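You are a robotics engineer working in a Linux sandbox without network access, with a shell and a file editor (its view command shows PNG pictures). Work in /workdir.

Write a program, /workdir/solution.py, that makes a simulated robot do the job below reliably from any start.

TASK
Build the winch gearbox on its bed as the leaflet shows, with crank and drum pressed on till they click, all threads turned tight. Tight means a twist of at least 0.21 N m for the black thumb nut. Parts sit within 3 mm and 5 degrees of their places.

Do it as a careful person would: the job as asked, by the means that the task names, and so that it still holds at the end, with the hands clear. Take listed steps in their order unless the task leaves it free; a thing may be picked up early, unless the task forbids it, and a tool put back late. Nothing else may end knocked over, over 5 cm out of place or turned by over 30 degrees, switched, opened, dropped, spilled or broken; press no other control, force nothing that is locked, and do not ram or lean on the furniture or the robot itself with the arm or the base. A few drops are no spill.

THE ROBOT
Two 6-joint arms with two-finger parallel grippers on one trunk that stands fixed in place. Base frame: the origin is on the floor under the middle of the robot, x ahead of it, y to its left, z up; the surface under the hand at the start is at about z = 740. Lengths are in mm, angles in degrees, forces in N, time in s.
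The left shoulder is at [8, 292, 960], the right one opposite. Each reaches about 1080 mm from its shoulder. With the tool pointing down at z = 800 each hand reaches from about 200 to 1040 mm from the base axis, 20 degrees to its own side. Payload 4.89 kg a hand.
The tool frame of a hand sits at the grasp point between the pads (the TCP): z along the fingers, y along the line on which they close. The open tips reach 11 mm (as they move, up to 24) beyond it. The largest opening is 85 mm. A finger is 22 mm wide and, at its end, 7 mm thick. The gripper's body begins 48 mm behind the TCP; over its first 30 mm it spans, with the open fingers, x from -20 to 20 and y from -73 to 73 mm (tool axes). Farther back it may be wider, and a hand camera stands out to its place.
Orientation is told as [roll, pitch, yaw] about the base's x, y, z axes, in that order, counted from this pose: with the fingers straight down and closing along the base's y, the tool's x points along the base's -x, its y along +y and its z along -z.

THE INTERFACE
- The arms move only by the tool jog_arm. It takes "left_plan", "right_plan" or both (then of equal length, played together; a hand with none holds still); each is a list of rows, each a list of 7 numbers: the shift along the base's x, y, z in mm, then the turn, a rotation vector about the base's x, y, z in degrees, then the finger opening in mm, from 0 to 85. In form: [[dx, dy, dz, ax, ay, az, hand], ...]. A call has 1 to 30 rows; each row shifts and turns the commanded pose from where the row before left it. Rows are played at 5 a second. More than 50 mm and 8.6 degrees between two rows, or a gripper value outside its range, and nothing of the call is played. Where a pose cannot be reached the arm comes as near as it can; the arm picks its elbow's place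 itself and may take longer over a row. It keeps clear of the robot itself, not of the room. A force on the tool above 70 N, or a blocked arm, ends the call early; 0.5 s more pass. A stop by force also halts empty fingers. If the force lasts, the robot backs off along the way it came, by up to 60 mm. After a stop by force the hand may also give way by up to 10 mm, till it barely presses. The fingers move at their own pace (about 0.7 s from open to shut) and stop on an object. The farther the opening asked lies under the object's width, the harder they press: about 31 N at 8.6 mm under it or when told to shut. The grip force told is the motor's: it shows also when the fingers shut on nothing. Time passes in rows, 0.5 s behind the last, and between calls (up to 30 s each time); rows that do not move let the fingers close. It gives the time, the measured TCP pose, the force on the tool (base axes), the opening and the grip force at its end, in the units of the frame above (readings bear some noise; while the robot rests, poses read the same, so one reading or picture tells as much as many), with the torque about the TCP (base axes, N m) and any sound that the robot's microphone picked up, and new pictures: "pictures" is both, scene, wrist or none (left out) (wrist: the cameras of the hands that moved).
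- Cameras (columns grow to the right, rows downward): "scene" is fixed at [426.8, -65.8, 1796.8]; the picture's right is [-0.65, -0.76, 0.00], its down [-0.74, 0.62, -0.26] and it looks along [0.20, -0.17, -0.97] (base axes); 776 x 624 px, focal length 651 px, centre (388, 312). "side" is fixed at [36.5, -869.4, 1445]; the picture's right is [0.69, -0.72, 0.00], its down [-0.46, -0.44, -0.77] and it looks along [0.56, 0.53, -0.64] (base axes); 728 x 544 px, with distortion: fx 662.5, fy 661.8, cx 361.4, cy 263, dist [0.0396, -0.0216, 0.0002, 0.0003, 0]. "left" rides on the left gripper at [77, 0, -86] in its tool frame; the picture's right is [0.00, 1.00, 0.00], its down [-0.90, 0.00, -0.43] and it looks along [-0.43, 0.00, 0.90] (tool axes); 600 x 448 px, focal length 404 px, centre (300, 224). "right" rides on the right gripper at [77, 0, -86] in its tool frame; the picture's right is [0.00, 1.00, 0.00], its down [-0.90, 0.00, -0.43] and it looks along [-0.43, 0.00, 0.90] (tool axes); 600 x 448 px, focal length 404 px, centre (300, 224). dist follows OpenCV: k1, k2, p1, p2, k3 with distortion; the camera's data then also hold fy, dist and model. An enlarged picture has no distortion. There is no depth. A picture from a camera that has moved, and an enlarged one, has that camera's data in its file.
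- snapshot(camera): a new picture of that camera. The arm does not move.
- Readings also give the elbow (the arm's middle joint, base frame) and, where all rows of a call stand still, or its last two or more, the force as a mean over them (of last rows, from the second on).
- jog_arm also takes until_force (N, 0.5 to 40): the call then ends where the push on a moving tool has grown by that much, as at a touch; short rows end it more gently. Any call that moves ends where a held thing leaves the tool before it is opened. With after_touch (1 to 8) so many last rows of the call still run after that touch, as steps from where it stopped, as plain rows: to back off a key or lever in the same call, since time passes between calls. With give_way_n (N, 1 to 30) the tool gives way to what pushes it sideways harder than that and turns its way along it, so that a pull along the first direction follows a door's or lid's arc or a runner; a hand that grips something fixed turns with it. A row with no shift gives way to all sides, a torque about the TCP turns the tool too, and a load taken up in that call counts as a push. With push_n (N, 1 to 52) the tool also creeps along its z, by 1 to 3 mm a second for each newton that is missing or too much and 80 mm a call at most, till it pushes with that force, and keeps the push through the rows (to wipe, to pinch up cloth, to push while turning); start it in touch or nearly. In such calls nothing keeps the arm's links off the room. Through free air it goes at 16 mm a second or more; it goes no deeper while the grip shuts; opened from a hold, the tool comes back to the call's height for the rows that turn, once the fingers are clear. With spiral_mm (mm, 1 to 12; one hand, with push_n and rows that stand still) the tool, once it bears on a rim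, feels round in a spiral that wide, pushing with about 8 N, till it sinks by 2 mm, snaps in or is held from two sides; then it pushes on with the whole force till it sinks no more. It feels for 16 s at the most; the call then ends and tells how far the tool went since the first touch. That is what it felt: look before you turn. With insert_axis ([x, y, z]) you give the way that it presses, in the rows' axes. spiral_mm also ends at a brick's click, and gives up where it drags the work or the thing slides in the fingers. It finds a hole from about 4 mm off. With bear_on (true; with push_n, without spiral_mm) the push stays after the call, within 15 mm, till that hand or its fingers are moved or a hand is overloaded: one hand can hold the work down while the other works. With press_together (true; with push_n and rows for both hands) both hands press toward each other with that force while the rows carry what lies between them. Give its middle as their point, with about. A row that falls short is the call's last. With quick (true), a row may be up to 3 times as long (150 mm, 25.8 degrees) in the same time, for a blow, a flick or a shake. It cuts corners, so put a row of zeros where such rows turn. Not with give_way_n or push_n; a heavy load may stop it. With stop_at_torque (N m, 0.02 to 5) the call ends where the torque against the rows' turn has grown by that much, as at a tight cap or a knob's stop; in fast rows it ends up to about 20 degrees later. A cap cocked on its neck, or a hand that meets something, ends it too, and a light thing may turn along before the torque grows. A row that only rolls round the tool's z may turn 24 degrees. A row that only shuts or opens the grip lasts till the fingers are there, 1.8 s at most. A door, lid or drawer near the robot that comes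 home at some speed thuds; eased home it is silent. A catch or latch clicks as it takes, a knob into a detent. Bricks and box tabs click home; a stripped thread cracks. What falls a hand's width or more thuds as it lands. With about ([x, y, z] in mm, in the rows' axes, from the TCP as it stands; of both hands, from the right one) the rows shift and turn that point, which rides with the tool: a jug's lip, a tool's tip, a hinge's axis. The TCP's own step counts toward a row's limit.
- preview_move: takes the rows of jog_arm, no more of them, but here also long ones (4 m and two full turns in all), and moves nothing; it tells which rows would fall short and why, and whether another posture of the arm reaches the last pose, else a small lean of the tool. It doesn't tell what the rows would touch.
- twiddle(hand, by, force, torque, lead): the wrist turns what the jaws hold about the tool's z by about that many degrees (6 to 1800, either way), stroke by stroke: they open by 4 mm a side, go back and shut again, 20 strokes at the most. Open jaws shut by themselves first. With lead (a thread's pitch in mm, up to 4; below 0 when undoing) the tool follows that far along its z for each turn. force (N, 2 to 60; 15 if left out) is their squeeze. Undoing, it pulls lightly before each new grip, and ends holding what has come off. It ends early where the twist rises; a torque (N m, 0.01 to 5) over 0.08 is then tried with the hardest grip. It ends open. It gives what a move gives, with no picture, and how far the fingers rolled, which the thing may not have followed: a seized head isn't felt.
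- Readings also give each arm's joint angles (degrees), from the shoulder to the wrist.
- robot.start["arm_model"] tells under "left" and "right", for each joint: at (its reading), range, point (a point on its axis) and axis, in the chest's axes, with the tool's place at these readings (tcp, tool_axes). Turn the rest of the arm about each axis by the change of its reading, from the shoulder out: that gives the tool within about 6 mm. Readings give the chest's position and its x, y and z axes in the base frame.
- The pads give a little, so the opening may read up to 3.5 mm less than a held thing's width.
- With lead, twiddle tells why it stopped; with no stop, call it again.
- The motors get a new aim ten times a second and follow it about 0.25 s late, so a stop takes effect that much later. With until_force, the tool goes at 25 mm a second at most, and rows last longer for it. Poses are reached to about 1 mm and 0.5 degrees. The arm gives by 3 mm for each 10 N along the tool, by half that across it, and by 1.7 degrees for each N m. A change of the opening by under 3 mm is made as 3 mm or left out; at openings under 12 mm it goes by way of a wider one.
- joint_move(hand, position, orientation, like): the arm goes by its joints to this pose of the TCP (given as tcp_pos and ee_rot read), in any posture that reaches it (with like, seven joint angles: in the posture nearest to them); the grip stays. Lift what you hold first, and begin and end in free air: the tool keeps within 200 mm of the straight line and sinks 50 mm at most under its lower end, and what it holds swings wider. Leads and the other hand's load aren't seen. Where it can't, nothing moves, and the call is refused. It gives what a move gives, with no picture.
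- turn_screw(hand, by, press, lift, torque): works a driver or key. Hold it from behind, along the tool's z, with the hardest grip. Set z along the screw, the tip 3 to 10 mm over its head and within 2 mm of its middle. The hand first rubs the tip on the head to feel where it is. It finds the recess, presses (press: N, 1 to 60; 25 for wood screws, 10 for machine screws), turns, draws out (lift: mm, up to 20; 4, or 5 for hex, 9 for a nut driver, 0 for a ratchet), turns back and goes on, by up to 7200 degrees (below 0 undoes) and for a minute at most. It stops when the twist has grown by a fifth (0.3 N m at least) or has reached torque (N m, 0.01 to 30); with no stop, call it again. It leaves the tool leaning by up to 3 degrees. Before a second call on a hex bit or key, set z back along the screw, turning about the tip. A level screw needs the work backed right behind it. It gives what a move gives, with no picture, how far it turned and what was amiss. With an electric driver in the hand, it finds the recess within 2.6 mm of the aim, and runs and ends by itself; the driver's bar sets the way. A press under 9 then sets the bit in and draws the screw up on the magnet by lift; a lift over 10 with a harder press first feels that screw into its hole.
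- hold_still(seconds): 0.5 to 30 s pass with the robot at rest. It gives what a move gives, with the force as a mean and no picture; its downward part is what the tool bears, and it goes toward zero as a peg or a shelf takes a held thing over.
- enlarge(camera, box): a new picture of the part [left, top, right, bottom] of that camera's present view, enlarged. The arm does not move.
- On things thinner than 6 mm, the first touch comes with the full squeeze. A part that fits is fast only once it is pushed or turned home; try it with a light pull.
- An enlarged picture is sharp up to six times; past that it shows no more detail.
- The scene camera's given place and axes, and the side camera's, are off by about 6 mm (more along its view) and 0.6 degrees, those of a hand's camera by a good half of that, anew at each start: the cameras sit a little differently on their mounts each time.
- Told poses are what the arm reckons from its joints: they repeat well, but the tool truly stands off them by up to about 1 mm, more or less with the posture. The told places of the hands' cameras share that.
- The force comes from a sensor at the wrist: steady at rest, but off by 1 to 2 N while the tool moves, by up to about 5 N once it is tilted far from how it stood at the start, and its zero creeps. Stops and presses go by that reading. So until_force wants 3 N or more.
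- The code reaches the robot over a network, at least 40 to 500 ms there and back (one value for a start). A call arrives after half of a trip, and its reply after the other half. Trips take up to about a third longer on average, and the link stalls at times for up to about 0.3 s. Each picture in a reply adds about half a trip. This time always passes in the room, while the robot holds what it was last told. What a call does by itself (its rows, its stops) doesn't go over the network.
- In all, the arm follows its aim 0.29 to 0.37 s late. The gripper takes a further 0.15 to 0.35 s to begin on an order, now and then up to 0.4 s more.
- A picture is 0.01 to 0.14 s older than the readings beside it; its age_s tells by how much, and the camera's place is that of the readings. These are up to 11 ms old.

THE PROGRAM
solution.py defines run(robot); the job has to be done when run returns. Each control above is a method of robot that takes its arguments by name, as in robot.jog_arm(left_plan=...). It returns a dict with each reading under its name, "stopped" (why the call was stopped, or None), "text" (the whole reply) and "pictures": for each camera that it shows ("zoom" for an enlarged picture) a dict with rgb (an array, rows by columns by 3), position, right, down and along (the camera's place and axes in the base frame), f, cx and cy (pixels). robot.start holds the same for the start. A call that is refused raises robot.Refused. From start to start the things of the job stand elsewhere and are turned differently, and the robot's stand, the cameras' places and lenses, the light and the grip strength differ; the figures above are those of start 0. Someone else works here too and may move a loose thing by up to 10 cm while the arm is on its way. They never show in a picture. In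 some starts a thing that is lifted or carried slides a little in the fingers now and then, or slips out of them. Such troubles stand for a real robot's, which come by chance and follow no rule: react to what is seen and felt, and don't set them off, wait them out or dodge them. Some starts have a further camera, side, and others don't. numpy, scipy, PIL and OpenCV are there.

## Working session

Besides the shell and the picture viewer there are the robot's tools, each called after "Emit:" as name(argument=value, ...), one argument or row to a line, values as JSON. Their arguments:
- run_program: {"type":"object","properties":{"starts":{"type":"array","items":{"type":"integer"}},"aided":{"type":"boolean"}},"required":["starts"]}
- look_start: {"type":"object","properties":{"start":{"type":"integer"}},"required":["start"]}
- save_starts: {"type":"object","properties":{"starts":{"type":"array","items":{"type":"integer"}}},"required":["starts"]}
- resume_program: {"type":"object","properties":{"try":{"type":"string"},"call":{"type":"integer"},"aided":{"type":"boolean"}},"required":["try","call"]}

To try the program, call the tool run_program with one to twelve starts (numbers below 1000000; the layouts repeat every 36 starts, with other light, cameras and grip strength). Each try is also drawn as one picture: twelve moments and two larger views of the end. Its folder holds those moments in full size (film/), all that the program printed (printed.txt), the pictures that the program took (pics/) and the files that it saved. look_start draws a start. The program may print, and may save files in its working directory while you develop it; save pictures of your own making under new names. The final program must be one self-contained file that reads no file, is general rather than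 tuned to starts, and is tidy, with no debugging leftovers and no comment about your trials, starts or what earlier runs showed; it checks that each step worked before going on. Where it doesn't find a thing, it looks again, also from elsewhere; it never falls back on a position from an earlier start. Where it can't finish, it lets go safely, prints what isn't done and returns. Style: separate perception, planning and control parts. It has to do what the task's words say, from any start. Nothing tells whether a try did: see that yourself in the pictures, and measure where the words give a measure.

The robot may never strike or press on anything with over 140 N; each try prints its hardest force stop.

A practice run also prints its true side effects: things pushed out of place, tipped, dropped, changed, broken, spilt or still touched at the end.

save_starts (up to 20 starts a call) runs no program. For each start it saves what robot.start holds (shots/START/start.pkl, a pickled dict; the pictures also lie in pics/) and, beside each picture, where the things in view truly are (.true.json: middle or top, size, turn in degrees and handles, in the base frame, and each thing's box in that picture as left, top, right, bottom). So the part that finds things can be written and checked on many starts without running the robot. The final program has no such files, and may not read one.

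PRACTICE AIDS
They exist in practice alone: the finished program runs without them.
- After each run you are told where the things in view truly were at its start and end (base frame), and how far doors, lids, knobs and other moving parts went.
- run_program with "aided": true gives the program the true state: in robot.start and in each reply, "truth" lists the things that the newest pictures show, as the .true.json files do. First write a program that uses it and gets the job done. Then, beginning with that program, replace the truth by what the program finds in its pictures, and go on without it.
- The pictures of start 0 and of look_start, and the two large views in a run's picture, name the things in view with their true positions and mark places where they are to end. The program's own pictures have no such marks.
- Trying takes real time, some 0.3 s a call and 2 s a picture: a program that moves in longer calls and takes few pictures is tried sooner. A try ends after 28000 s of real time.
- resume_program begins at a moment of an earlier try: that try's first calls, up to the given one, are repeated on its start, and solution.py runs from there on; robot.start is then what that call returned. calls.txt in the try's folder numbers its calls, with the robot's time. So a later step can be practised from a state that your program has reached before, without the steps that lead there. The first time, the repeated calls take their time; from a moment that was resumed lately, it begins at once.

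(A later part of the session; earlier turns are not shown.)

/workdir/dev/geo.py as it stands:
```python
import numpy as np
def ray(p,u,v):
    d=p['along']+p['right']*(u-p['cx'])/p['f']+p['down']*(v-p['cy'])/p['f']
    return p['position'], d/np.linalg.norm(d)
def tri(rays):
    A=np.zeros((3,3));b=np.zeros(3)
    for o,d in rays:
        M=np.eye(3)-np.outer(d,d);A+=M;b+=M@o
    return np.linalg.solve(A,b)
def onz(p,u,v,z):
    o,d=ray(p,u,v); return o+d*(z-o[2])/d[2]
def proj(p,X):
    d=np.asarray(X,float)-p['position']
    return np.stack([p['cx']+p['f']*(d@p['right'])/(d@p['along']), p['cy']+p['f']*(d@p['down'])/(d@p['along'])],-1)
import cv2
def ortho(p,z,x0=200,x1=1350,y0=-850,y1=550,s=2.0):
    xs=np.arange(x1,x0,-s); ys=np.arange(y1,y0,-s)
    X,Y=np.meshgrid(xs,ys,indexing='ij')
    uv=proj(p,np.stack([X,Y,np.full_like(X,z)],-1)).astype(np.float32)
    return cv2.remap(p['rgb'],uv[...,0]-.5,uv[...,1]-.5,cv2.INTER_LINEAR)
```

View /workdir/dev/t.png

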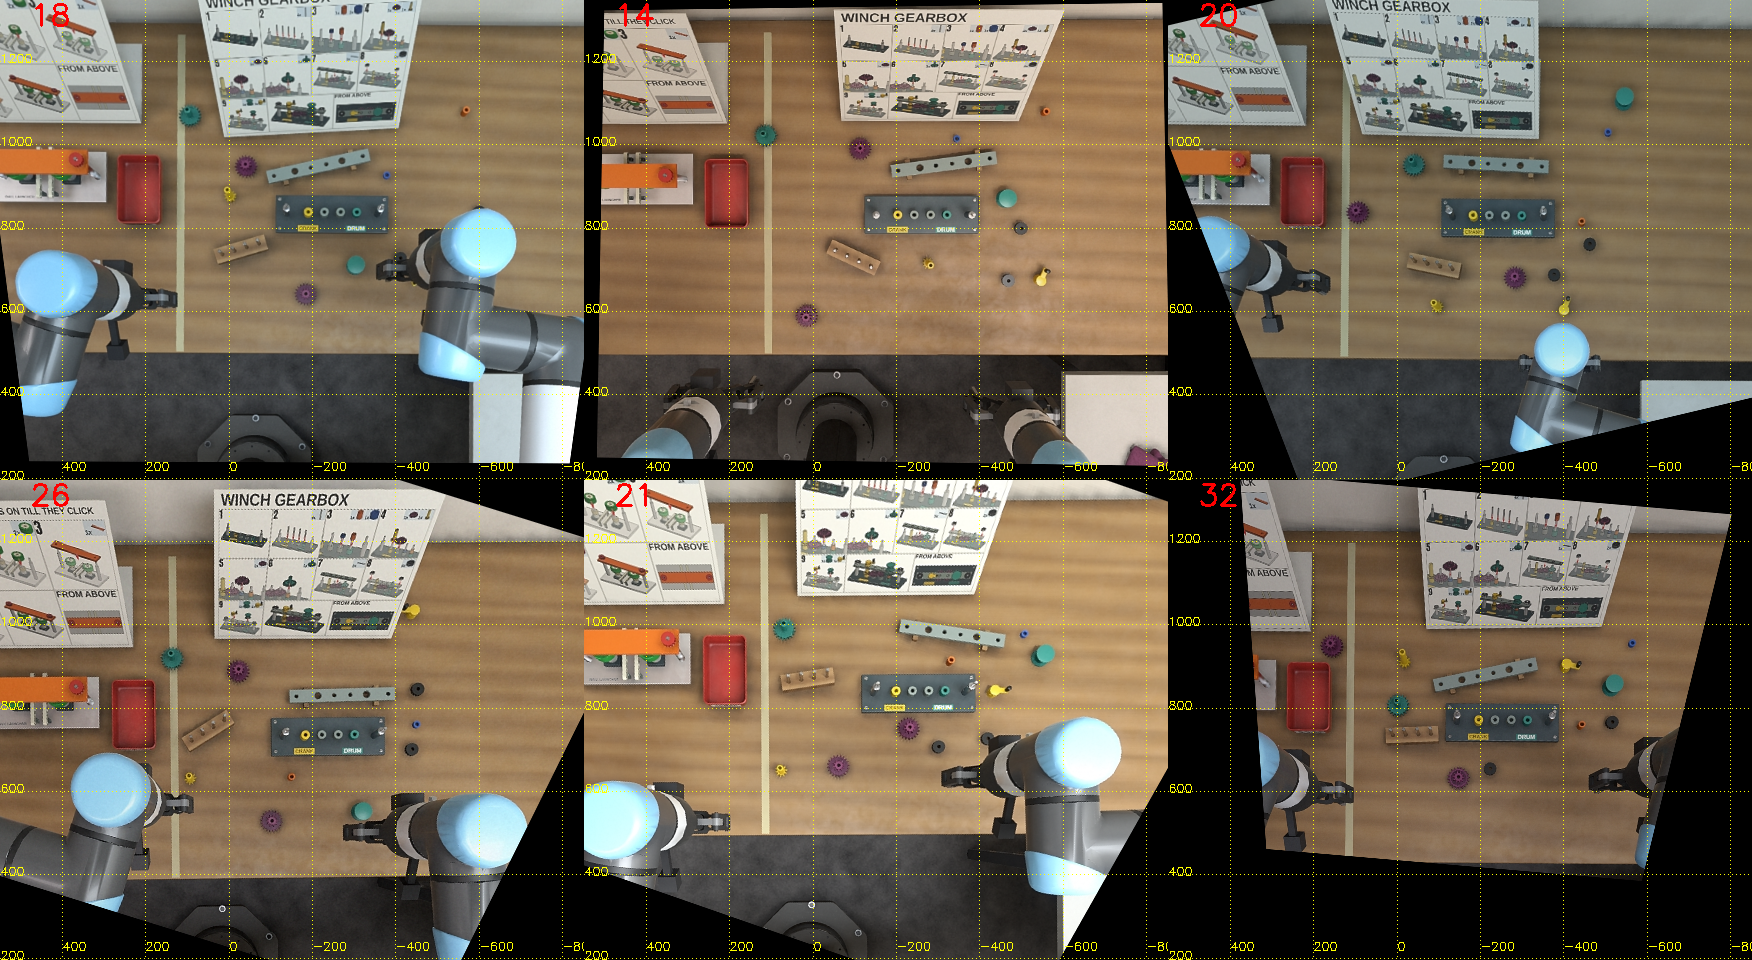

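```bash
cd /workdir && cat > dev/colours.py <<'EOF'
import pickle, numpy as np, sys, cv2, json, collections
sys.path.insert(0,'dev')
from geo import *
S=collections.defaultdict(list)
for s in range(36):
    d=pickle.load(open(f'shots/{s}/start.pkl','rb'))
    for cam in ('right','left','scene'):
        p=d['pictures'][cam]; rgb=p['rgb']
        hsv=cv2.cvtColor(rgb.astype(np.float32)/255,cv2.COLOR_RGB2HSV)
        wood=(hsv[...,0]>15)&(hsv[...,0]<50)&(hsv[...,1]>.2)&(hsv[...,1]<.7)&(hsv[...,2]>.2)
        if wood.mean()<.1: continue
        w=np.median(rgb[wood],0)
        S['wood '+('scene' if cam=='scene' else 'hand')].append(w)
        for t in json.load(open(f'shots/{s}/pics/000_{cam}.true.json'))['things']:
            if 'box' not in t or t['name'] in('steel axle','red thumb nut','gearbox leaflet'): continue
            l,tp,r,b=t['box']
            patch=rgb[tp:b+1,l:r+1].reshape(-1,3).astype(float)
            if len(patch)<50: continue
            n=np.log((patch+4)/(w+4)); ch=n-n.mean(1,keepdims=True)
            dist=np.linalg.norm(ch,axis=1)
            sel=dist>=np.quantile(dist,.6 if t['name']!='bearing bridge' else .85)
            S[t['name']].append(np.median(patch[sel],0)/w*[140,108,72])
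for k,v in S.items():
    v=np.array(v,np.float32); h=cv2.cvtColor(v[None]/255,cv2.COLOR_RGB2HSV)[0]
    q=np.quantile(h,[0,.05,.5,.95,1],axis=0)
    print(f'{k:16s}',len(v),'H',q[:,0].round(0),'S',q[:,1].round(2),'V',q[:,2].round(2), np.median(v,0).round())
EOF
python3 dev/colours.py
```

```text
wood hand        72 H [27. 29. 32. 36. 40.] S [0.28 0.36 0.43 0.47 0.58] V [0.45 0.47 0.57 0.72 0.79] [146. 116.  83.]
short spacer     64 H [217. 218. 221. 225. 249.] S [0.12 0.4  0.54 0.63 0.64] V [0.3  0.36 0.46 0.53 0.58] [ 54.  74. 117.]
long spacer      70 H [20. 21. 23. 24. 33.] S [0.64 0.76 0.86 0.89 0.93] V [0.34 0.38 0.45 0.51 0.62] [115.  53.  15.]
double gear      169 H [ 15. 330. 333. 339. 349.] S [0.27 0.34 0.52 0.59 0.68] V [0.16 0.24 0.31 0.37 0.41] [79. 38. 56.]
bearing bridge   101 H [ 67.  77.  94. 153. 176.] S [0.07 0.08 0.1  0.13 0.15] V [0.13 0.31 0.54 0.58 0.64] [129. 137. 123.]
black thumb nut  141 H [ 33.  38.  49.  70. 188.] S [0.04 0.06 0.11 0.15 0.52] V [0.08 0.17 0.2  0.25 0.69] [50. 49. 44.]
hand crank       69 H [39. 42. 47. 48. 52.] S [0.49 0.69 0.79 0.88 0.89] V [0.26 0.47 0.78 0.84 0.91] [198. 163.  42.]
string drum      68 H [150. 161. 163. 166. 166.] S [0.28 0.47 0.53 0.56 0.62] V [0.28 0.33 0.5  0.54 0.57] [ 60. 128. 108.]
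crank pinion     82 H [40. 42. 44. 45. 46.] S [0.72 0.77 0.86 0.89 0.91] V [0.38 0.51 0.59 0.66 0.67] [150. 116.  21.]
drum gear        85 H [117. 161. 164. 166. 167.] S [0.16 0.47 0.55 0.59 0.61] V [0.13 0.3  0.37 0.42 0.46] [42. 96. 82.]
wood scene       36 H [28. 29. 32. 36. 37.] S [0.34 0.35 0.43 0.47 0.47] V [0.46 0.48 0.57 0.67 0.69] [145. 115.  82.]
axle block       56 H [28. 29. 30. 33. 38.] S [0.15 0.42 0.49 0.59 0.61] V [0.1  0.28 0.41 0.48 0.5 ] [104.  78.  52.]
```

```bash
mkdir -p /workdir/src && cd /workdir && cat > src/00_head.py <<'EOF'
"""Builds the winch gearbox on its bed, in the order of the leaflet.

Units are mm, degrees and N; places are in the robot's base frame unless said otherwise.
The file has five parts: geometry, the kit, perception, planning, and control.
"""
import itertools
from dataclasses import dataclass, field, replace

import cv2
import numpy as np
from scipy.optimize import least_squares
from scipy.spatial.transform import Rotation


# ======================================================================================
# Geometry
# ======================================================================================

UP = np.array([0.0, 0.0, 1.0])
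FINGERS_DOWN = np.diag([-1.0, 1.0, -1.0])


def turned(vector):
    """The rotation matrix of a rotation vector."""
    return Rotation.from_rotvec(np.asarray(vector, float), degrees=True).as_matrix()


def heading(degrees):
    """The level unit vector at that angle from x."""
    a = np.radians(degrees)
    return np.stack([np.cos(a), np.sin(a), np.zeros_like(a)], -1)


def bearing(vector):
    return float(np.degrees(np.arctan2(vector[1], vector[0])))


def wrapped(angle, period=360.0):
    return (angle + period / 2) % period - period / 2


def circle(radius, z=0.0, count=24, x=0.0):
    return radius * heading(np.arange(count) * 360.0 / count) + [x, 0.0, z]


def grid(*axes):
    """All combinations of the given values, one per row."""
    return np.stack(np.meshgrid(*axes, indexing="ij"), -1).reshape(-1, len(axes)).astype(float)


@dataclass
class Pose:
    at: np.ndarray
    axes: np.ndarray = field(default_factory=lambda: np.eye(3))

    @staticmethod
    def level(at, yaw=0.0):
        return Pose(np.array(at, float), turned(UP * yaw))

    @property
    def yaw(self):
        return bearing(self.axes[:, 0])

    def __call__(self, points):
        return np.asarray(points, float) @ self.axes.T + self.at

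    def __matmul__(self, other):
        return Pose(self(other.at), self.axes @ other.axes)

    def inverse(self):
        return Pose(-self.axes.T @ self.at, self.axes.T)

    def shifted(self, by):
        return Pose(self.at + by, self.axes)


def tool_pose(stance):
    """A stance is [x, y, z, yaw, lean]: the fingers close along a level line, and a
    positive lean tips them so that the hand camera rises."""
    axes = Rotation.from_euler("yz", [stance[4], stance[3]], degrees=True).as_matrix()
    return Pose(np.array(stance[:3], float), axes @ FINGERS_DOWN)


def raised(stance, by):
    return np.asarray(stance, float) + [0, 0, by, 0, 0]
EOF
cat > dev/rec.py <<'EOF'


# ---------------------------------------------------------------- dev-only recorder
import pickle as _pickle, os as _os


class Recorder:
    def __init__(self, robot):
        self._robot, self.Refused, self.start, self._n = robot, robot.Refused, robot.start, 0
        self._file = open('rec.pkl', 'wb')
        self._save('start', {}, robot.start)

    def _save(self, name, given, reply):
        r = dict(reply)
        r['pictures'] = {c: dict(p, rgb=cv2.imencode('.jpg', p['rgb'], [cv2.IMWRITE_JPEG_QUALITY, 96, cv2.IMWRITE_JPEG_SAMPLING_FACTOR, cv2.IMWRITE_JPEG_SAMPLING_FACTOR_444])[1]) for c, p in reply.get('pictures', {}).items()}
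        _pickle.dump((self._n, name, given, r, dict(NOTE)), self._file)
        self._file.flush()

    def __getattr__(self, name):
        def call(**given):
            self._n += 1
            reply = getattr(self._robot, name)(**given)
            self._save(name, given, reply)
            return reply
        return call


NOTE = {}
EOF
cat > dev/load.py <<'EOF'
import pickle, cv2, glob, sys, numpy as np
np.set_printoptions(precision=2, suppress=True, linewidth=170)
def core():
    ns = {'__name__': 'core'}
    import types
    m = types.ModuleType('core'); sys.modules['core'] = m
    for f in sorted(glob.glob('/workdir/src/*.py')):
        exec(compile(open(f).read(), f, 'exec'), m.__dict__)
    return m
def load(run, pics=True):
    f = open(glob.glob(f'/workdir/runs/{run}*/rec.pkl')[0], 'rb'); out = []
    while True:
        try: x = pickle.load(f)
        except Exception: break
        if pics:
            for p in x[3]['pictures'].values(): p['rgb'] = cv2.imdecode(p['rgb'], 1)
        out.append(x)
    return out
def sheet(ims, cols, name='/workdir/dev/t.png', scale=1.0):
    ims = [cv2.resize(i, None, fx=scale, fy=scale, interpolation=cv2.INTER_AREA) for i in ims]
    h = max(i.shape[0] for i in ims); w = max(i.shape[1] for i in ims)
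    ims = [np.pad(i, ((0, h - i.shape[0]), (0, w - i.shape[1]), (0, 0))) for i in ims]
    while len(ims) % cols: ims.append(ims[0] * 0)
    cv2.imwrite(name, np.vstack([np.hstack(ims[i:i + cols]) for i in range(0, len(ims), cols)])[..., ::-1])
EOF
cat > mk.sh <<'EOF'
#!/bin/bash
# mk.sh [harness]: builds solution.py from src/, with a dev harness appended if one is named
cd /workdir
python3 - "$@" <<'PY'
import glob, sys
text = "\n\n".join(open(f).read().rstrip("\n") + "\n" for f in sorted(glob.glob("src/*.py")))
if len(sys.argv) > 1:
    text += open("dev/rec.py").read() + "\n" + open(sys.argv[1]).read()
open("solution.py", "w").write(text)
compile(text, "solution.py", "exec")
PY
EOF
chmod +x mk.sh
cat > dev/h_collect.py <<'EOF'
def go(robot, hand, st, last, width=85):
    cur = np.array(last[hand+'_tcp_pos'] + [last[hand+'_ee_rot'][2], last[hand+'_ee_rot'][1]])
    st = np.array(st, float)
    n = int(max(np.linalg.norm(st[:3]-cur[:3])/45, np.linalg.norm(st[3:]-cur[3:])/8)) + 1
    P = [tool_pose(cur + (st-cur)*k/n) for k in range(n+1)]
    rows = [list(b.at-a.at) + list(Rotation.from_matrix(b.axes@a.axes.T).as_rotvec(degrees=True)) + [width] for a, b in zip(P, P[1:])] + [[0]*6+[width]]
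    for k in range(0, len(rows), 30):
        last = robot.jog_arm(**{hand+'_plan': rows[k:k+30]})
    return last

def run(robot):
    robot = Recorder(robot)
    last = robot.start
    last = go(robot, 'left', [420, 450, 1120, 0, 0], last)
    NOTE['tag'] = 'first'
    last = go(robot, 'right', [500, -300, 1100, 0, 0], last)
    p = robot.snapshot(camera='right')['pictures']['right']
    hsv = cv2.cvtColor(p['rgb'].astype(np.float32)/255, cv2.COLOR_RGB2HSV)
    m = ((hsv[...,0]>170)&(hsv[...,0]<240)&(hsv[...,1]>.1)&(hsv[...,2]>.15)).astype(np.uint8)
    m = cv2.morphologyEx(m, cv2.MORPH_OPEN, np.ones((5,5),np.uint8))
    # rough bed place for data collection only: from the neighbour layout seen by the scene camera
    T = robot.start['truth']
    sc = robot.start['pictures']['scene']
    r = robot.snapshot(camera='scene')
    red = [t for t in T if t['name']=='red thumb nut']
    n, lab, stats, cen = cv2.connectedComponentsWithStats(m)
    best = None
    for i in range(1, n):
        v, u = np.nonzero(lab==i)
        d = p['along'] + np.outer((u+.5-p['cx'])/p['f'], p['right']) + np.outer((v+.5-p['cy'])/p['f'], p['down'])
        X = p['position'] + d*((750-p['position'][2])/d[:,2])[:,None]
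        (cx, cy), (a, b), _ = cv2.minAreaRect(X[:, :2].astype(np.float32))
        e = abs(max(a,b)-274)+abs(min(a,b)-90)
        if best is None or e < best[0]: best = (e, cx, cy)
    print('bed', best)
    bed = np.array([best[1], best[2], 770.])
    NOTE['bed'] = bed
    NOTE['tag'] = 'survey'
    for dx, dy in [(-190, -230), (-190, 200), (30, 200), (30, -230)]:
        st = np.array([bed[0]+dx, bed[1]+dy, 1090, 0, 5])
        rr = np.hypot(st[0]-60, st[1]+420)
        if rr > 780: st[:2] = [60, -420] + (st[:2]-[60, -420])*780/rr
        last = go(robot, 'right', st, last)
        robot.snapshot(camera='right')
    NOTE['tag'] = 'calib'
    for yaw, lean, h, off in [(0, 0, 230, 20), (0, 0, 150, 30), (-90, 0, 150, 10), (-90, 0, 220, 20), (-150, 0, 160, 15), (0, -15, 150, 35), (90, 0, 150, 10), (90, 0, 220, 20), (150, 0, 160, 15), (0, 12, 170, 5)]:
        cam = bed - heading(float(yaw))*h*np.tan(np.radians(off)) + UP*(h+40)
        st = np.array([0, 0, 0, yaw, lean], float)
        st[:3] = cam - tool_pose(st)([77, 0, -86])
        last = go(robot, 'right', st, last)
        q = robot.snapshot(camera='right')['pictures']['right']
        d = bed - q['position']
        u, v = 300+q['f']*(d@q['right'])/(d@q['along']), 224+q['f']*(d@q['down'])/(d@q['along'])
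        if h == 150:
            l, t = int(np.clip(u-150, 0, 300)), int(np.clip(v-112, 0, 224))
            robot.enlarge(camera='right', box=[l, t, l+300, t+224])
    last = go(robot, 'right', [bed[0]-100, bed[1], 950, 0, 0], last)
    for t in T:
        c = np.array(t['centre'])
        if np.hypot(c[0]-60, c[1]+420) > 860 or np.hypot(c[0]-60, c[1]+420) < 330 or t['name'] in ('red thumb nut', 'axle block', 'gearbox leaflet'): continue
        if t['name']=='steel axle' and NOTE['tag']=='steel axle': continue
        NOTE['tag'] = t['name']; NOTE['thing'] = t
        last = go(robot, 'right', [c[0]+20, c[1], 885, 0, 0], last)
        r = robot.enlarge(camera='right', box=[200, 100, 400, 250] if t['name'] not in ('steel axle', 'bearing bridge') else [0, 0, 600, 448])
EOF
./mk.sh dev/h_collect.py
```

```text
(no output)
```

Emit:
run_program(
  starts=[0,3,14,21,26,32],
  aided=true,
)

```text
start 0: the program ran to its end; ended at 84 s after 61 calls; force stops 0; side effects: none; picture: runs/009_start0/film.png
truly, at the start (base frame, mm): steel axle middle [592.0, -49.0, 775.0], turned -119.0 degrees; steel axle middle [577.0, -75.0, 775.0], turned -119.0 degrees; steel axle middle [563.0, -102.0, 775.0], turned -119.0 degrees; steel axle middle [549.0, -128.0, 775.0], turned -119.0 degrees; short spacer middle [490.0, -681.0, 745.0], turned 144.0 degrees; long spacer middle [570.0, -562.0, 750.0], turned -104.0 degrees; crank pinion middle [823.0, -28.0, 767.0], turned -109.0 degrees; double gear middle [481.0, -205.0, 749.0], turned 157.0 degrees; double gear middle [773.0, -129.0, 749.0], turned -67.0 degrees; drum gear middle [743.0, -32.0, 757.0], turned -10.0 degrees; bearing bridge middle [768.0, -388.0, 756.0], turned -96.0 degrees;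 black thumb nut middle [501.0, -624.0, 747.0], turned -153.0 degrees; black thumb nut middle [692.0, -736.0, 747.0], turned -21.0 degrees; hand crank middle [518.0, -423.0, 760.0], turned 123.0 degrees; string drum middle [787.0, -590.0, 754.0], turned 1.0 degrees; red thumb nut middle [717.0, 210.0, 855.0], turned -90.0 degrees
truly, at the end (base frame, mm): steel axle middle [592.0, -49.0, 775.0], turned -119.0 degrees; steel axle middle [577.0, -75.0, 775.0], turned -119.0 degrees; steel axle middle [563.0, -102.0, 775.0], turned -119.0 degrees; steel axle middle [549.0, -128.0, 775.0], turned -119.0 degrees; short spacer middle [490.0, -681.0, 745.0], turned 144.0 degrees; long spacer middle [570.0, -562.0, 750.0], turned -104.0 degrees; crank pinion middle [823.0, -28.0, 767.0], turned -109.0 degrees; double gear middle [481.0, -205.0, 749.0], turned 157.0 degrees; double gear middle [773.0, -129.0, 749.0], turned -67.0 degrees; drum gear middle [743.0, -32.0, 757.0], turned -10.0 degrees; bearing bridge middle [768.0, -388.0, 756.0], turned -96.0 degrees; black thumb nut middle [501.0, -624.0, 747.0], turned -153.0 degrees; black thumb nut middle [692.0, -736.0, 747.0], turned -21.0 degrees; hand crank middle [518.0, -423.0, 760.0], turned 123.0 degrees; string drum middle [787.0, -590.0, 754.0], turned 1.0 degrees; bridge rest middle [768.0, -388.0, 746.0], turned -96.0 degrees
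bed (5.4956817626953125, 632.0570678710938, -348.80010986328125)

start 3: the program ran to its end; ended at 105 s after 61 calls; force stops 0; side effects: none; picture: runs/009_start3/film.png
truly, at the start (base frame, mm): steel axle middle [492.0, 18.0, 775.0], turned -88.0 degrees; steel axle middle [493.0, -12.0, 775.0], turned -88.0 degrees; steel axle middle [493.0, -42.0, 775.0], turned -88.0 degrees; steel axle middle [494.0, -72.0, 775.0], turned -88.0 degrees; short spacer middle [592.0, -622.0, 745.0], turned -163.0 degrees; long spacer middle [685.0, -399.0, 750.0], turned 100.0 degrees; crank pinion middle [307.0, -28.0, 767.0], turned 54.0 degrees; double gear middle [583.0, -48.0, 749.0], turned -6.0 degrees; double gear middle [607.0, 51.0, 749.0], turned -72.0 degrees; drum gear middle [706.0, 35.0, 757.0], turned -23.0 degrees; bearing bridge middle [651.0, -248.0, 756.0], turned -87.0 degrees; black thumb nut middle [398.0, -297.0, 747.0], turned 1.0 degrees; black thumb nut middle [412.0, -235.0, 747.0], turned 24.0 degrees; hand crank middle [592.0, -302.0, 760.0], turned -99.0 degrees; string drum middle [533.0, -503.0, 754.0], turned 141.0 degrees; red thumb nut middle [617.0, 310.0, 855.0], turned -90.0 degrees
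truly, at the end (base frame, mm): steel axle middle [492.0, 18.0, 775.0], turned -88.0 degrees; steel axle middle [493.0, -12.0, 775.0], turned -88.0 degrees; steel axle middle [493.0, -42.0, 775.0], turned -88.0 degrees; steel axle middle [494.0, -72.0, 775.0], turned -88.0 degrees; short spacer middle [592.0, -622.0, 745.0], turned -163.0 degrees; long spacer middle [685.0, -399.0, 750.0], turned 100.0 degrees; crank pinion middle [307.0, -28.0, 767.0], turned 54.0 degrees; double gear middle [583.0, -48.0, 749.0], turned -6.0 degrees; double gear middle [607.0, 51.0, 749.0], turned -72.0 degrees; drum gear middle [706.0, 35.0, 757.0], turned -23.0 degrees; bearing bridge middle [651.0, -248.0, 756.0], turned -87.0 degrees; black thumb nut middle [398.0, -297.0, 747.0], turned 1.0 degrees; black thumb nut middle [412.0, -235.0, 747.0], turned 24.0 degrees; hand crank middle [592.0, -302.0, 760.0], turned -99.0 degrees; string drum middle [533.0, -503.0, 754.0], turned 141.0 degrees; bridge rest middle [651.0, -248.0, 746.0], turned -87.0 degrees
bed (63.613075256347656, 532.65478515625, -226.46243286132812)

start 14: the program ran to its end; ended at 63 s after 51 calls; force stops 0; side effects: none; picture: runs/009_start14/film.png
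truly, at the start (base frame, mm): steel axle middle [751.0, -48.0, 775.0], turned -115.0 degrees; steel axle middle [739.0, -75.0, 775.0], turned -115.0 degrees; steel axle middle [726.0, -103.0, 775.0], turned -115.0 degrees; steel axle middle [713.0, -130.0, 775.0], turned -115.0 degrees; short spacer middle [1012.0, -333.0, 745.0], turned -107.0 degrees; long spacer middle [1074.0, -541.0, 750.0], turned -94.0 degrees; crank pinion middle [717.0, -266.0, 767.0], turned -25.0 degrees; double gear middle [591.0, 23.0, 749.0], turned -80.0 degrees; double gear middle [989.0, -105.0, 749.0], turned -136.0 degrees; drum gear middle [1021.0, 120.0, 757.0], turned -114.0 degrees; bearing bridge middle [950.0, -301.0, 756.0], turned -83.0 degrees; black thumb nut middle [800.0, -485.0, 747.0], turned -12.0 degrees; black thumb nut middle [677.0, -454.0, 747.0], turned -36.0 degrees; hand crank middle [687.0, -532.0, 760.0], turned -24.0 degrees; string drum middle [870.0, -449.0, 754.0], turned 160.0 degrees; axle block middle [732.0, -89.0, 751.0], turned -115.0 degrees
truly, at the end (base frame, mm): steel axle middle [751.0, -48.0, 775.0], turned -115.0 degrees; steel axle middle [739.0, -75.0, 775.0], turned -115.0 degrees; steel axle middle [726.0, -103.0, 775.0], turned -115.0 degrees; steel axle middle [713.0, -130.0, 775.0], turned -115.0 degrees; short spacer middle [1012.0, -333.0, 745.0], turned -107.0 degrees; long spacer middle [1074.0, -541.0, 750.0], turned -94.0 degrees; crank pinion middle [717.0, -266.0, 767.0], turned -25.0 degrees; double gear middle [591.0, 23.0, 749.0], turned -80.0 degrees; double gear middle [989.0, -105.0, 749.0], turned -136.0 degrees; drum gear middle [1021.0, 120.0, 757.0], turned -114.0 degrees; bearing bridge middle [950.0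, -301.0, 756.0], turned -83.0 degrees; black thumb nut middle [800.0, -485.0, 747.0], turned -12.0 degrees; black thumb nut middle [677.0, -454.0, 747.0], turned -36.0 degrees; hand crank middle [687.0, -532.0, 760.0], turned -24.0 degrees; string drum middle [870.0, -449.0, 754.0], turned 160.0 degrees; bridge rest middle [950.0, -301.0, 746.0], turned -83.0 degrees
bed (93.57411193847656, 831.575439453125, -294.85589599609375)

start 21: the program ran to its end; ended at 59 s after 51 calls; force stops 0; side effects: none; picture: runs/009_start21/film.png
truly, at the start (base frame, mm): steel axle middle [857.0, 57.0, 775.0], turned -82.0 degrees; steel axle middle [861.0, 28.0, 775.0], turned -82.0 degrees; steel axle middle [866.0, -2.0, 775.0], turned -82.0 degrees; steel axle middle [870.0, -32.0, 775.0], turned -82.0 degrees; short spacer middle [972.0, -503.0, 745.0], turned 17.0 degrees; long spacer middle [907.0, -325.0, 750.0], turned 166.0 degrees; crank pinion middle [650.0, 77.0, 767.0], turned -151.0 degrees; double gear middle [661.0, -59.0, 749.0], turned 68.0 degrees; double gear middle [749.0, -227.0, 749.0], turned 103.0 degrees; drum gear middle [989.0, 67.0, 757.0], turned -2.0 degrees; bearing bridge middle [970.0, -328.0, 756.0], turned -99.0 degrees; black thumb nut middle [723.0, -413.0, 747.0], turned -49.0 degrees; black thumb nut middle [704.0, -296.0, 747.0], turned 105.0 degrees; hand crank middle [834.0, -437.0, 760.0], turned -91.0 degrees; string drum middle [917.0, -542.0, 754.0], turned 179.0 degrees
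truly, at the end (base frame, mm): steel axle middle [857.0, 57.0, 775.0], turned -82.0 degrees; steel axle middle [861.0, 28.0, 775.0], turned -82.0 degrees; steel axle middle [866.0, -2.0, 775.0], turned -82.0 degrees; steel axle middle [870.0, -32.0, 775.0], turned -82.0 degrees; short spacer middle [972.0, -503.0, 745.0], turned 17.0 degrees; long spacer middle [907.0, -325.0, 750.0], turned 166.0 degrees; crank pinion middle [650.0, 77.0, 767.0], turned -151.0 degrees; double gear middle [661.0, -59.0, 749.0], turned 68.0 degrees; double gear middle [749.0, -227.0, 749.0], turned 103.0 degrees; drum gear middle [989.0, 67.0, 757.0], turned -2.0 degrees; bearing bridge middle [970.0, -328.0, 756.0], turned -99.0 degrees; black thumb nut middle [723.0, -413.0, 747.0], turned -49.0 degrees; black thumb nut middle [704.0, -296.0, 747.0], turned 105.0 degrees; hand crank middle [834.0, -437.0, 760.0], turned -91.0 degrees; string drum middle [917.0, -542.0, 754.0], turned 179.0 degrees; bridge rest middle [970.0, -328.0, 746.0], turned -99.0 degrees
bed (314.8420467376709, 851.9590454101562, -286.4184265136719)

start 26: the program ran to its end; ended at 65 s after 55 calls; force stops 0; side effects: none; picture: runs/009_start26/film.png
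truly, at the start (base frame, mm): steel axle middle [722.0, 72.0, 775.0], turned -58.0 degrees; steel axle middle [738.0, 47.0, 775.0], turned -58.0 degrees; steel axle middle [754.0, 21.0, 775.0], turned -58.0 degrees; steel axle middle [770.0, -4.0, 775.0], turned -58.0 degrees; short spacer middle [759.0, -462.0, 745.0], turned 13.0 degrees; long spacer middle [637.0, -161.0, 750.0], turned 70.0 degrees; crank pinion middle [636.0, 78.0, 767.0], turned -116.0 degrees; double gear middle [533.0, -114.0, 749.0], turned 127.0 degrees; double gear middle [890.0, -39.0, 749.0], turned -2.0 degrees; drum gear middle [922.0, 117.0, 757.0], turned 21.0 degrees; bearing bridge middle [827.0, -282.0, 756.0], turned -89.0 degrees; black thumb nut middle [842.0, -464.0, 747.0], turned 104.0 degrees; black thumb nut middle [699.0, -448.0, 747.0], turned 5.0 degrees; hand crank middle [1025.0, -444.0, 760.0], turned 87.0 degrees; string drum middle [553.0, -326.0, 754.0], turned 74.0 degrees; axle block middle [746.0, 34.0, 751.0], turned -58.0 degrees
truly, at the end (base frame, mm): steel axle middle [722.0, 72.0, 775.0], turned -58.0 degrees; steel axle middle [738.0, 47.0, 775.0], turned -58.0 degrees; steel axle middle [754.0, 21.0, 775.0], turned -58.0 degrees; steel axle middle [770.0, -4.0, 775.0], turned -58.0 degrees; short spacer middle [759.0, -462.0, 745.0], turned 13.0 degrees; long spacer middle [637.0, -161.0, 750.0], turned 70.0 degrees; crank pinion middle [636.0, 78.0, 767.0], turned -116.0 degrees; double gear middle [533.0, -114.0, 749.0], turned 127.0 degrees; double gear middle [890.0, -39.0, 749.0], turned -2.0 degrees; drum gear middle [922.0, 117.0, 757.0], turned 21.0 degrees; bearing bridge middle [827.0, -282.0, 756.0], turned -89.0 degrees; black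 thumb nut middle [842.0, -464.0, 747.0], turned 104.0 degrees; black thumb nut middle [699.0, -448.0, 747.0], turned 5.0 degrees; hand crank middle [1025.0, -444.0, 760.0], turned 87.0 degrees; string drum middle [553.0, -326.0, 754.0], turned 74.0 degrees; bridge rest middle [827.0, -282.0, 746.0], turned -89.0 degrees
bed (10.8607177734375, 727.6080322265625, -251.33895874023438)

start 32: the program ran to its end; ended at 62 s after 53 calls; force stops 0; side effects: none; picture: runs/009_start32/film.png
truly, at the start (base frame, mm): steel axle middle [746.0, 9.0, 775.0], turned -87.0 degrees; steel axle middle [747.0, -21.0, 775.0], turned -87.0 degrees; steel axle middle [749.0, -51.0, 775.0], turned -87.0 degrees; steel axle middle [750.0, -81.0, 775.0], turned -87.0 degrees; short spacer middle [975.0, -560.0, 745.0], turned -6.0 degrees; long spacer middle [776.0, -437.0, 750.0], turned -118.0 degrees; crank pinion middle [927.0, -15.0, 767.0], turned -92.0 degrees; double gear middle [649.0, -146.0, 749.0], turned -167.0 degrees; double gear middle [965.0, 160.0, 749.0], turned -100.0 degrees; drum gear middle [823.0, 0.0, 757.0], turned -107.0 degrees; bearing bridge middle [893.0, -208.0, 756.0], turned -77.0 degrees; black thumb nut middle [671.0, -221.0, 747.0], turned 56.0 degrees; black thumb nut middle [784.0, -511.0, 747.0], turned 47.0 degrees; hand crank middle [916.0, -410.0, 760.0], turned -103.0 degrees; string drum middle [870.0, -511.0, 754.0], turned -39.0 degrees; axle block middle [748.0, -36.0, 751.0], turned -87.0 degrees
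truly, at the end (base frame, mm): steel axle middle [746.0, 9.0, 775.0], turned -87.0 degrees; steel axle middle [747.0, -21.0, 775.0], turned -87.0 degrees; steel axle middle [749.0, -51.0, 775.0], turned -87.0 degrees; steel axle middle [750.0, -81.0, 775.0], turned -87.0 degrees; short spacer middle [975.0, -560.0, 745.0], turned -6.0 degrees; long spacer middle [776.0, -437.0, 750.0], turned -118.0 degrees; crank pinion middle [927.0, -15.0, 767.0], turned -92.0 degrees; double gear middle [649.0, -146.0, 749.0], turned -167.0 degrees; double gear middle [965.0, 160.0, 749.0], turned -100.0 degrees; drum gear middle [823.0, 0.0, 757.0], turned -107.0 degrees; bearing bridge middle [893.0, -208.0, 756.0], turned -77.0 degrees; black thumb nut middle [671.0, -221.0, 747.0], turned 56.0 degrees; black thumb nut middle [784.0, -511.0, 747.0], turned 47.0 degrees; hand crank middle [916.0, -410.0, 760.0], turned -103.0 degrees; string drum middle [870.0, -511.0, 754.0], turned -39.0 degrees; gearbox leaflet middle [1108.0, -275.0, 873.0], turned -89.0 degrees
bed (4.668304443359375, 785.17041015625, -251.4375)
```

```bash
ls /workdir/runs
```

```text
003_start0
004_start0
005_start0
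006_start0
007_start0
008_start0
009_start0
009_start14
009_start21
009_start26
009_start3
009_start32
```

```bash
cd /workdir && python3 - <<'EOF'
import sys; sys.path.insert(0,'dev')
from load import *
ims=[]
for run in ('009_start3/','009_start21','009_start26'):
    L=load(run.rstrip('/') if run!='009_start3/' else '009_start3')
    L=pickle_=L
    pics=[(x[4].get('tag'),p) for x in L[1:] for c,p in x[3]['pictures'].items() if c!='scene']
    ims+=[p['rgb'] for t,p in pics if t in('first','survey')][:5]+[p['rgb'] for t,p in pics if t=='calib'][3:6]
sheet(ims,4,scale=.75)
EOF
```

```text
(no output)
```

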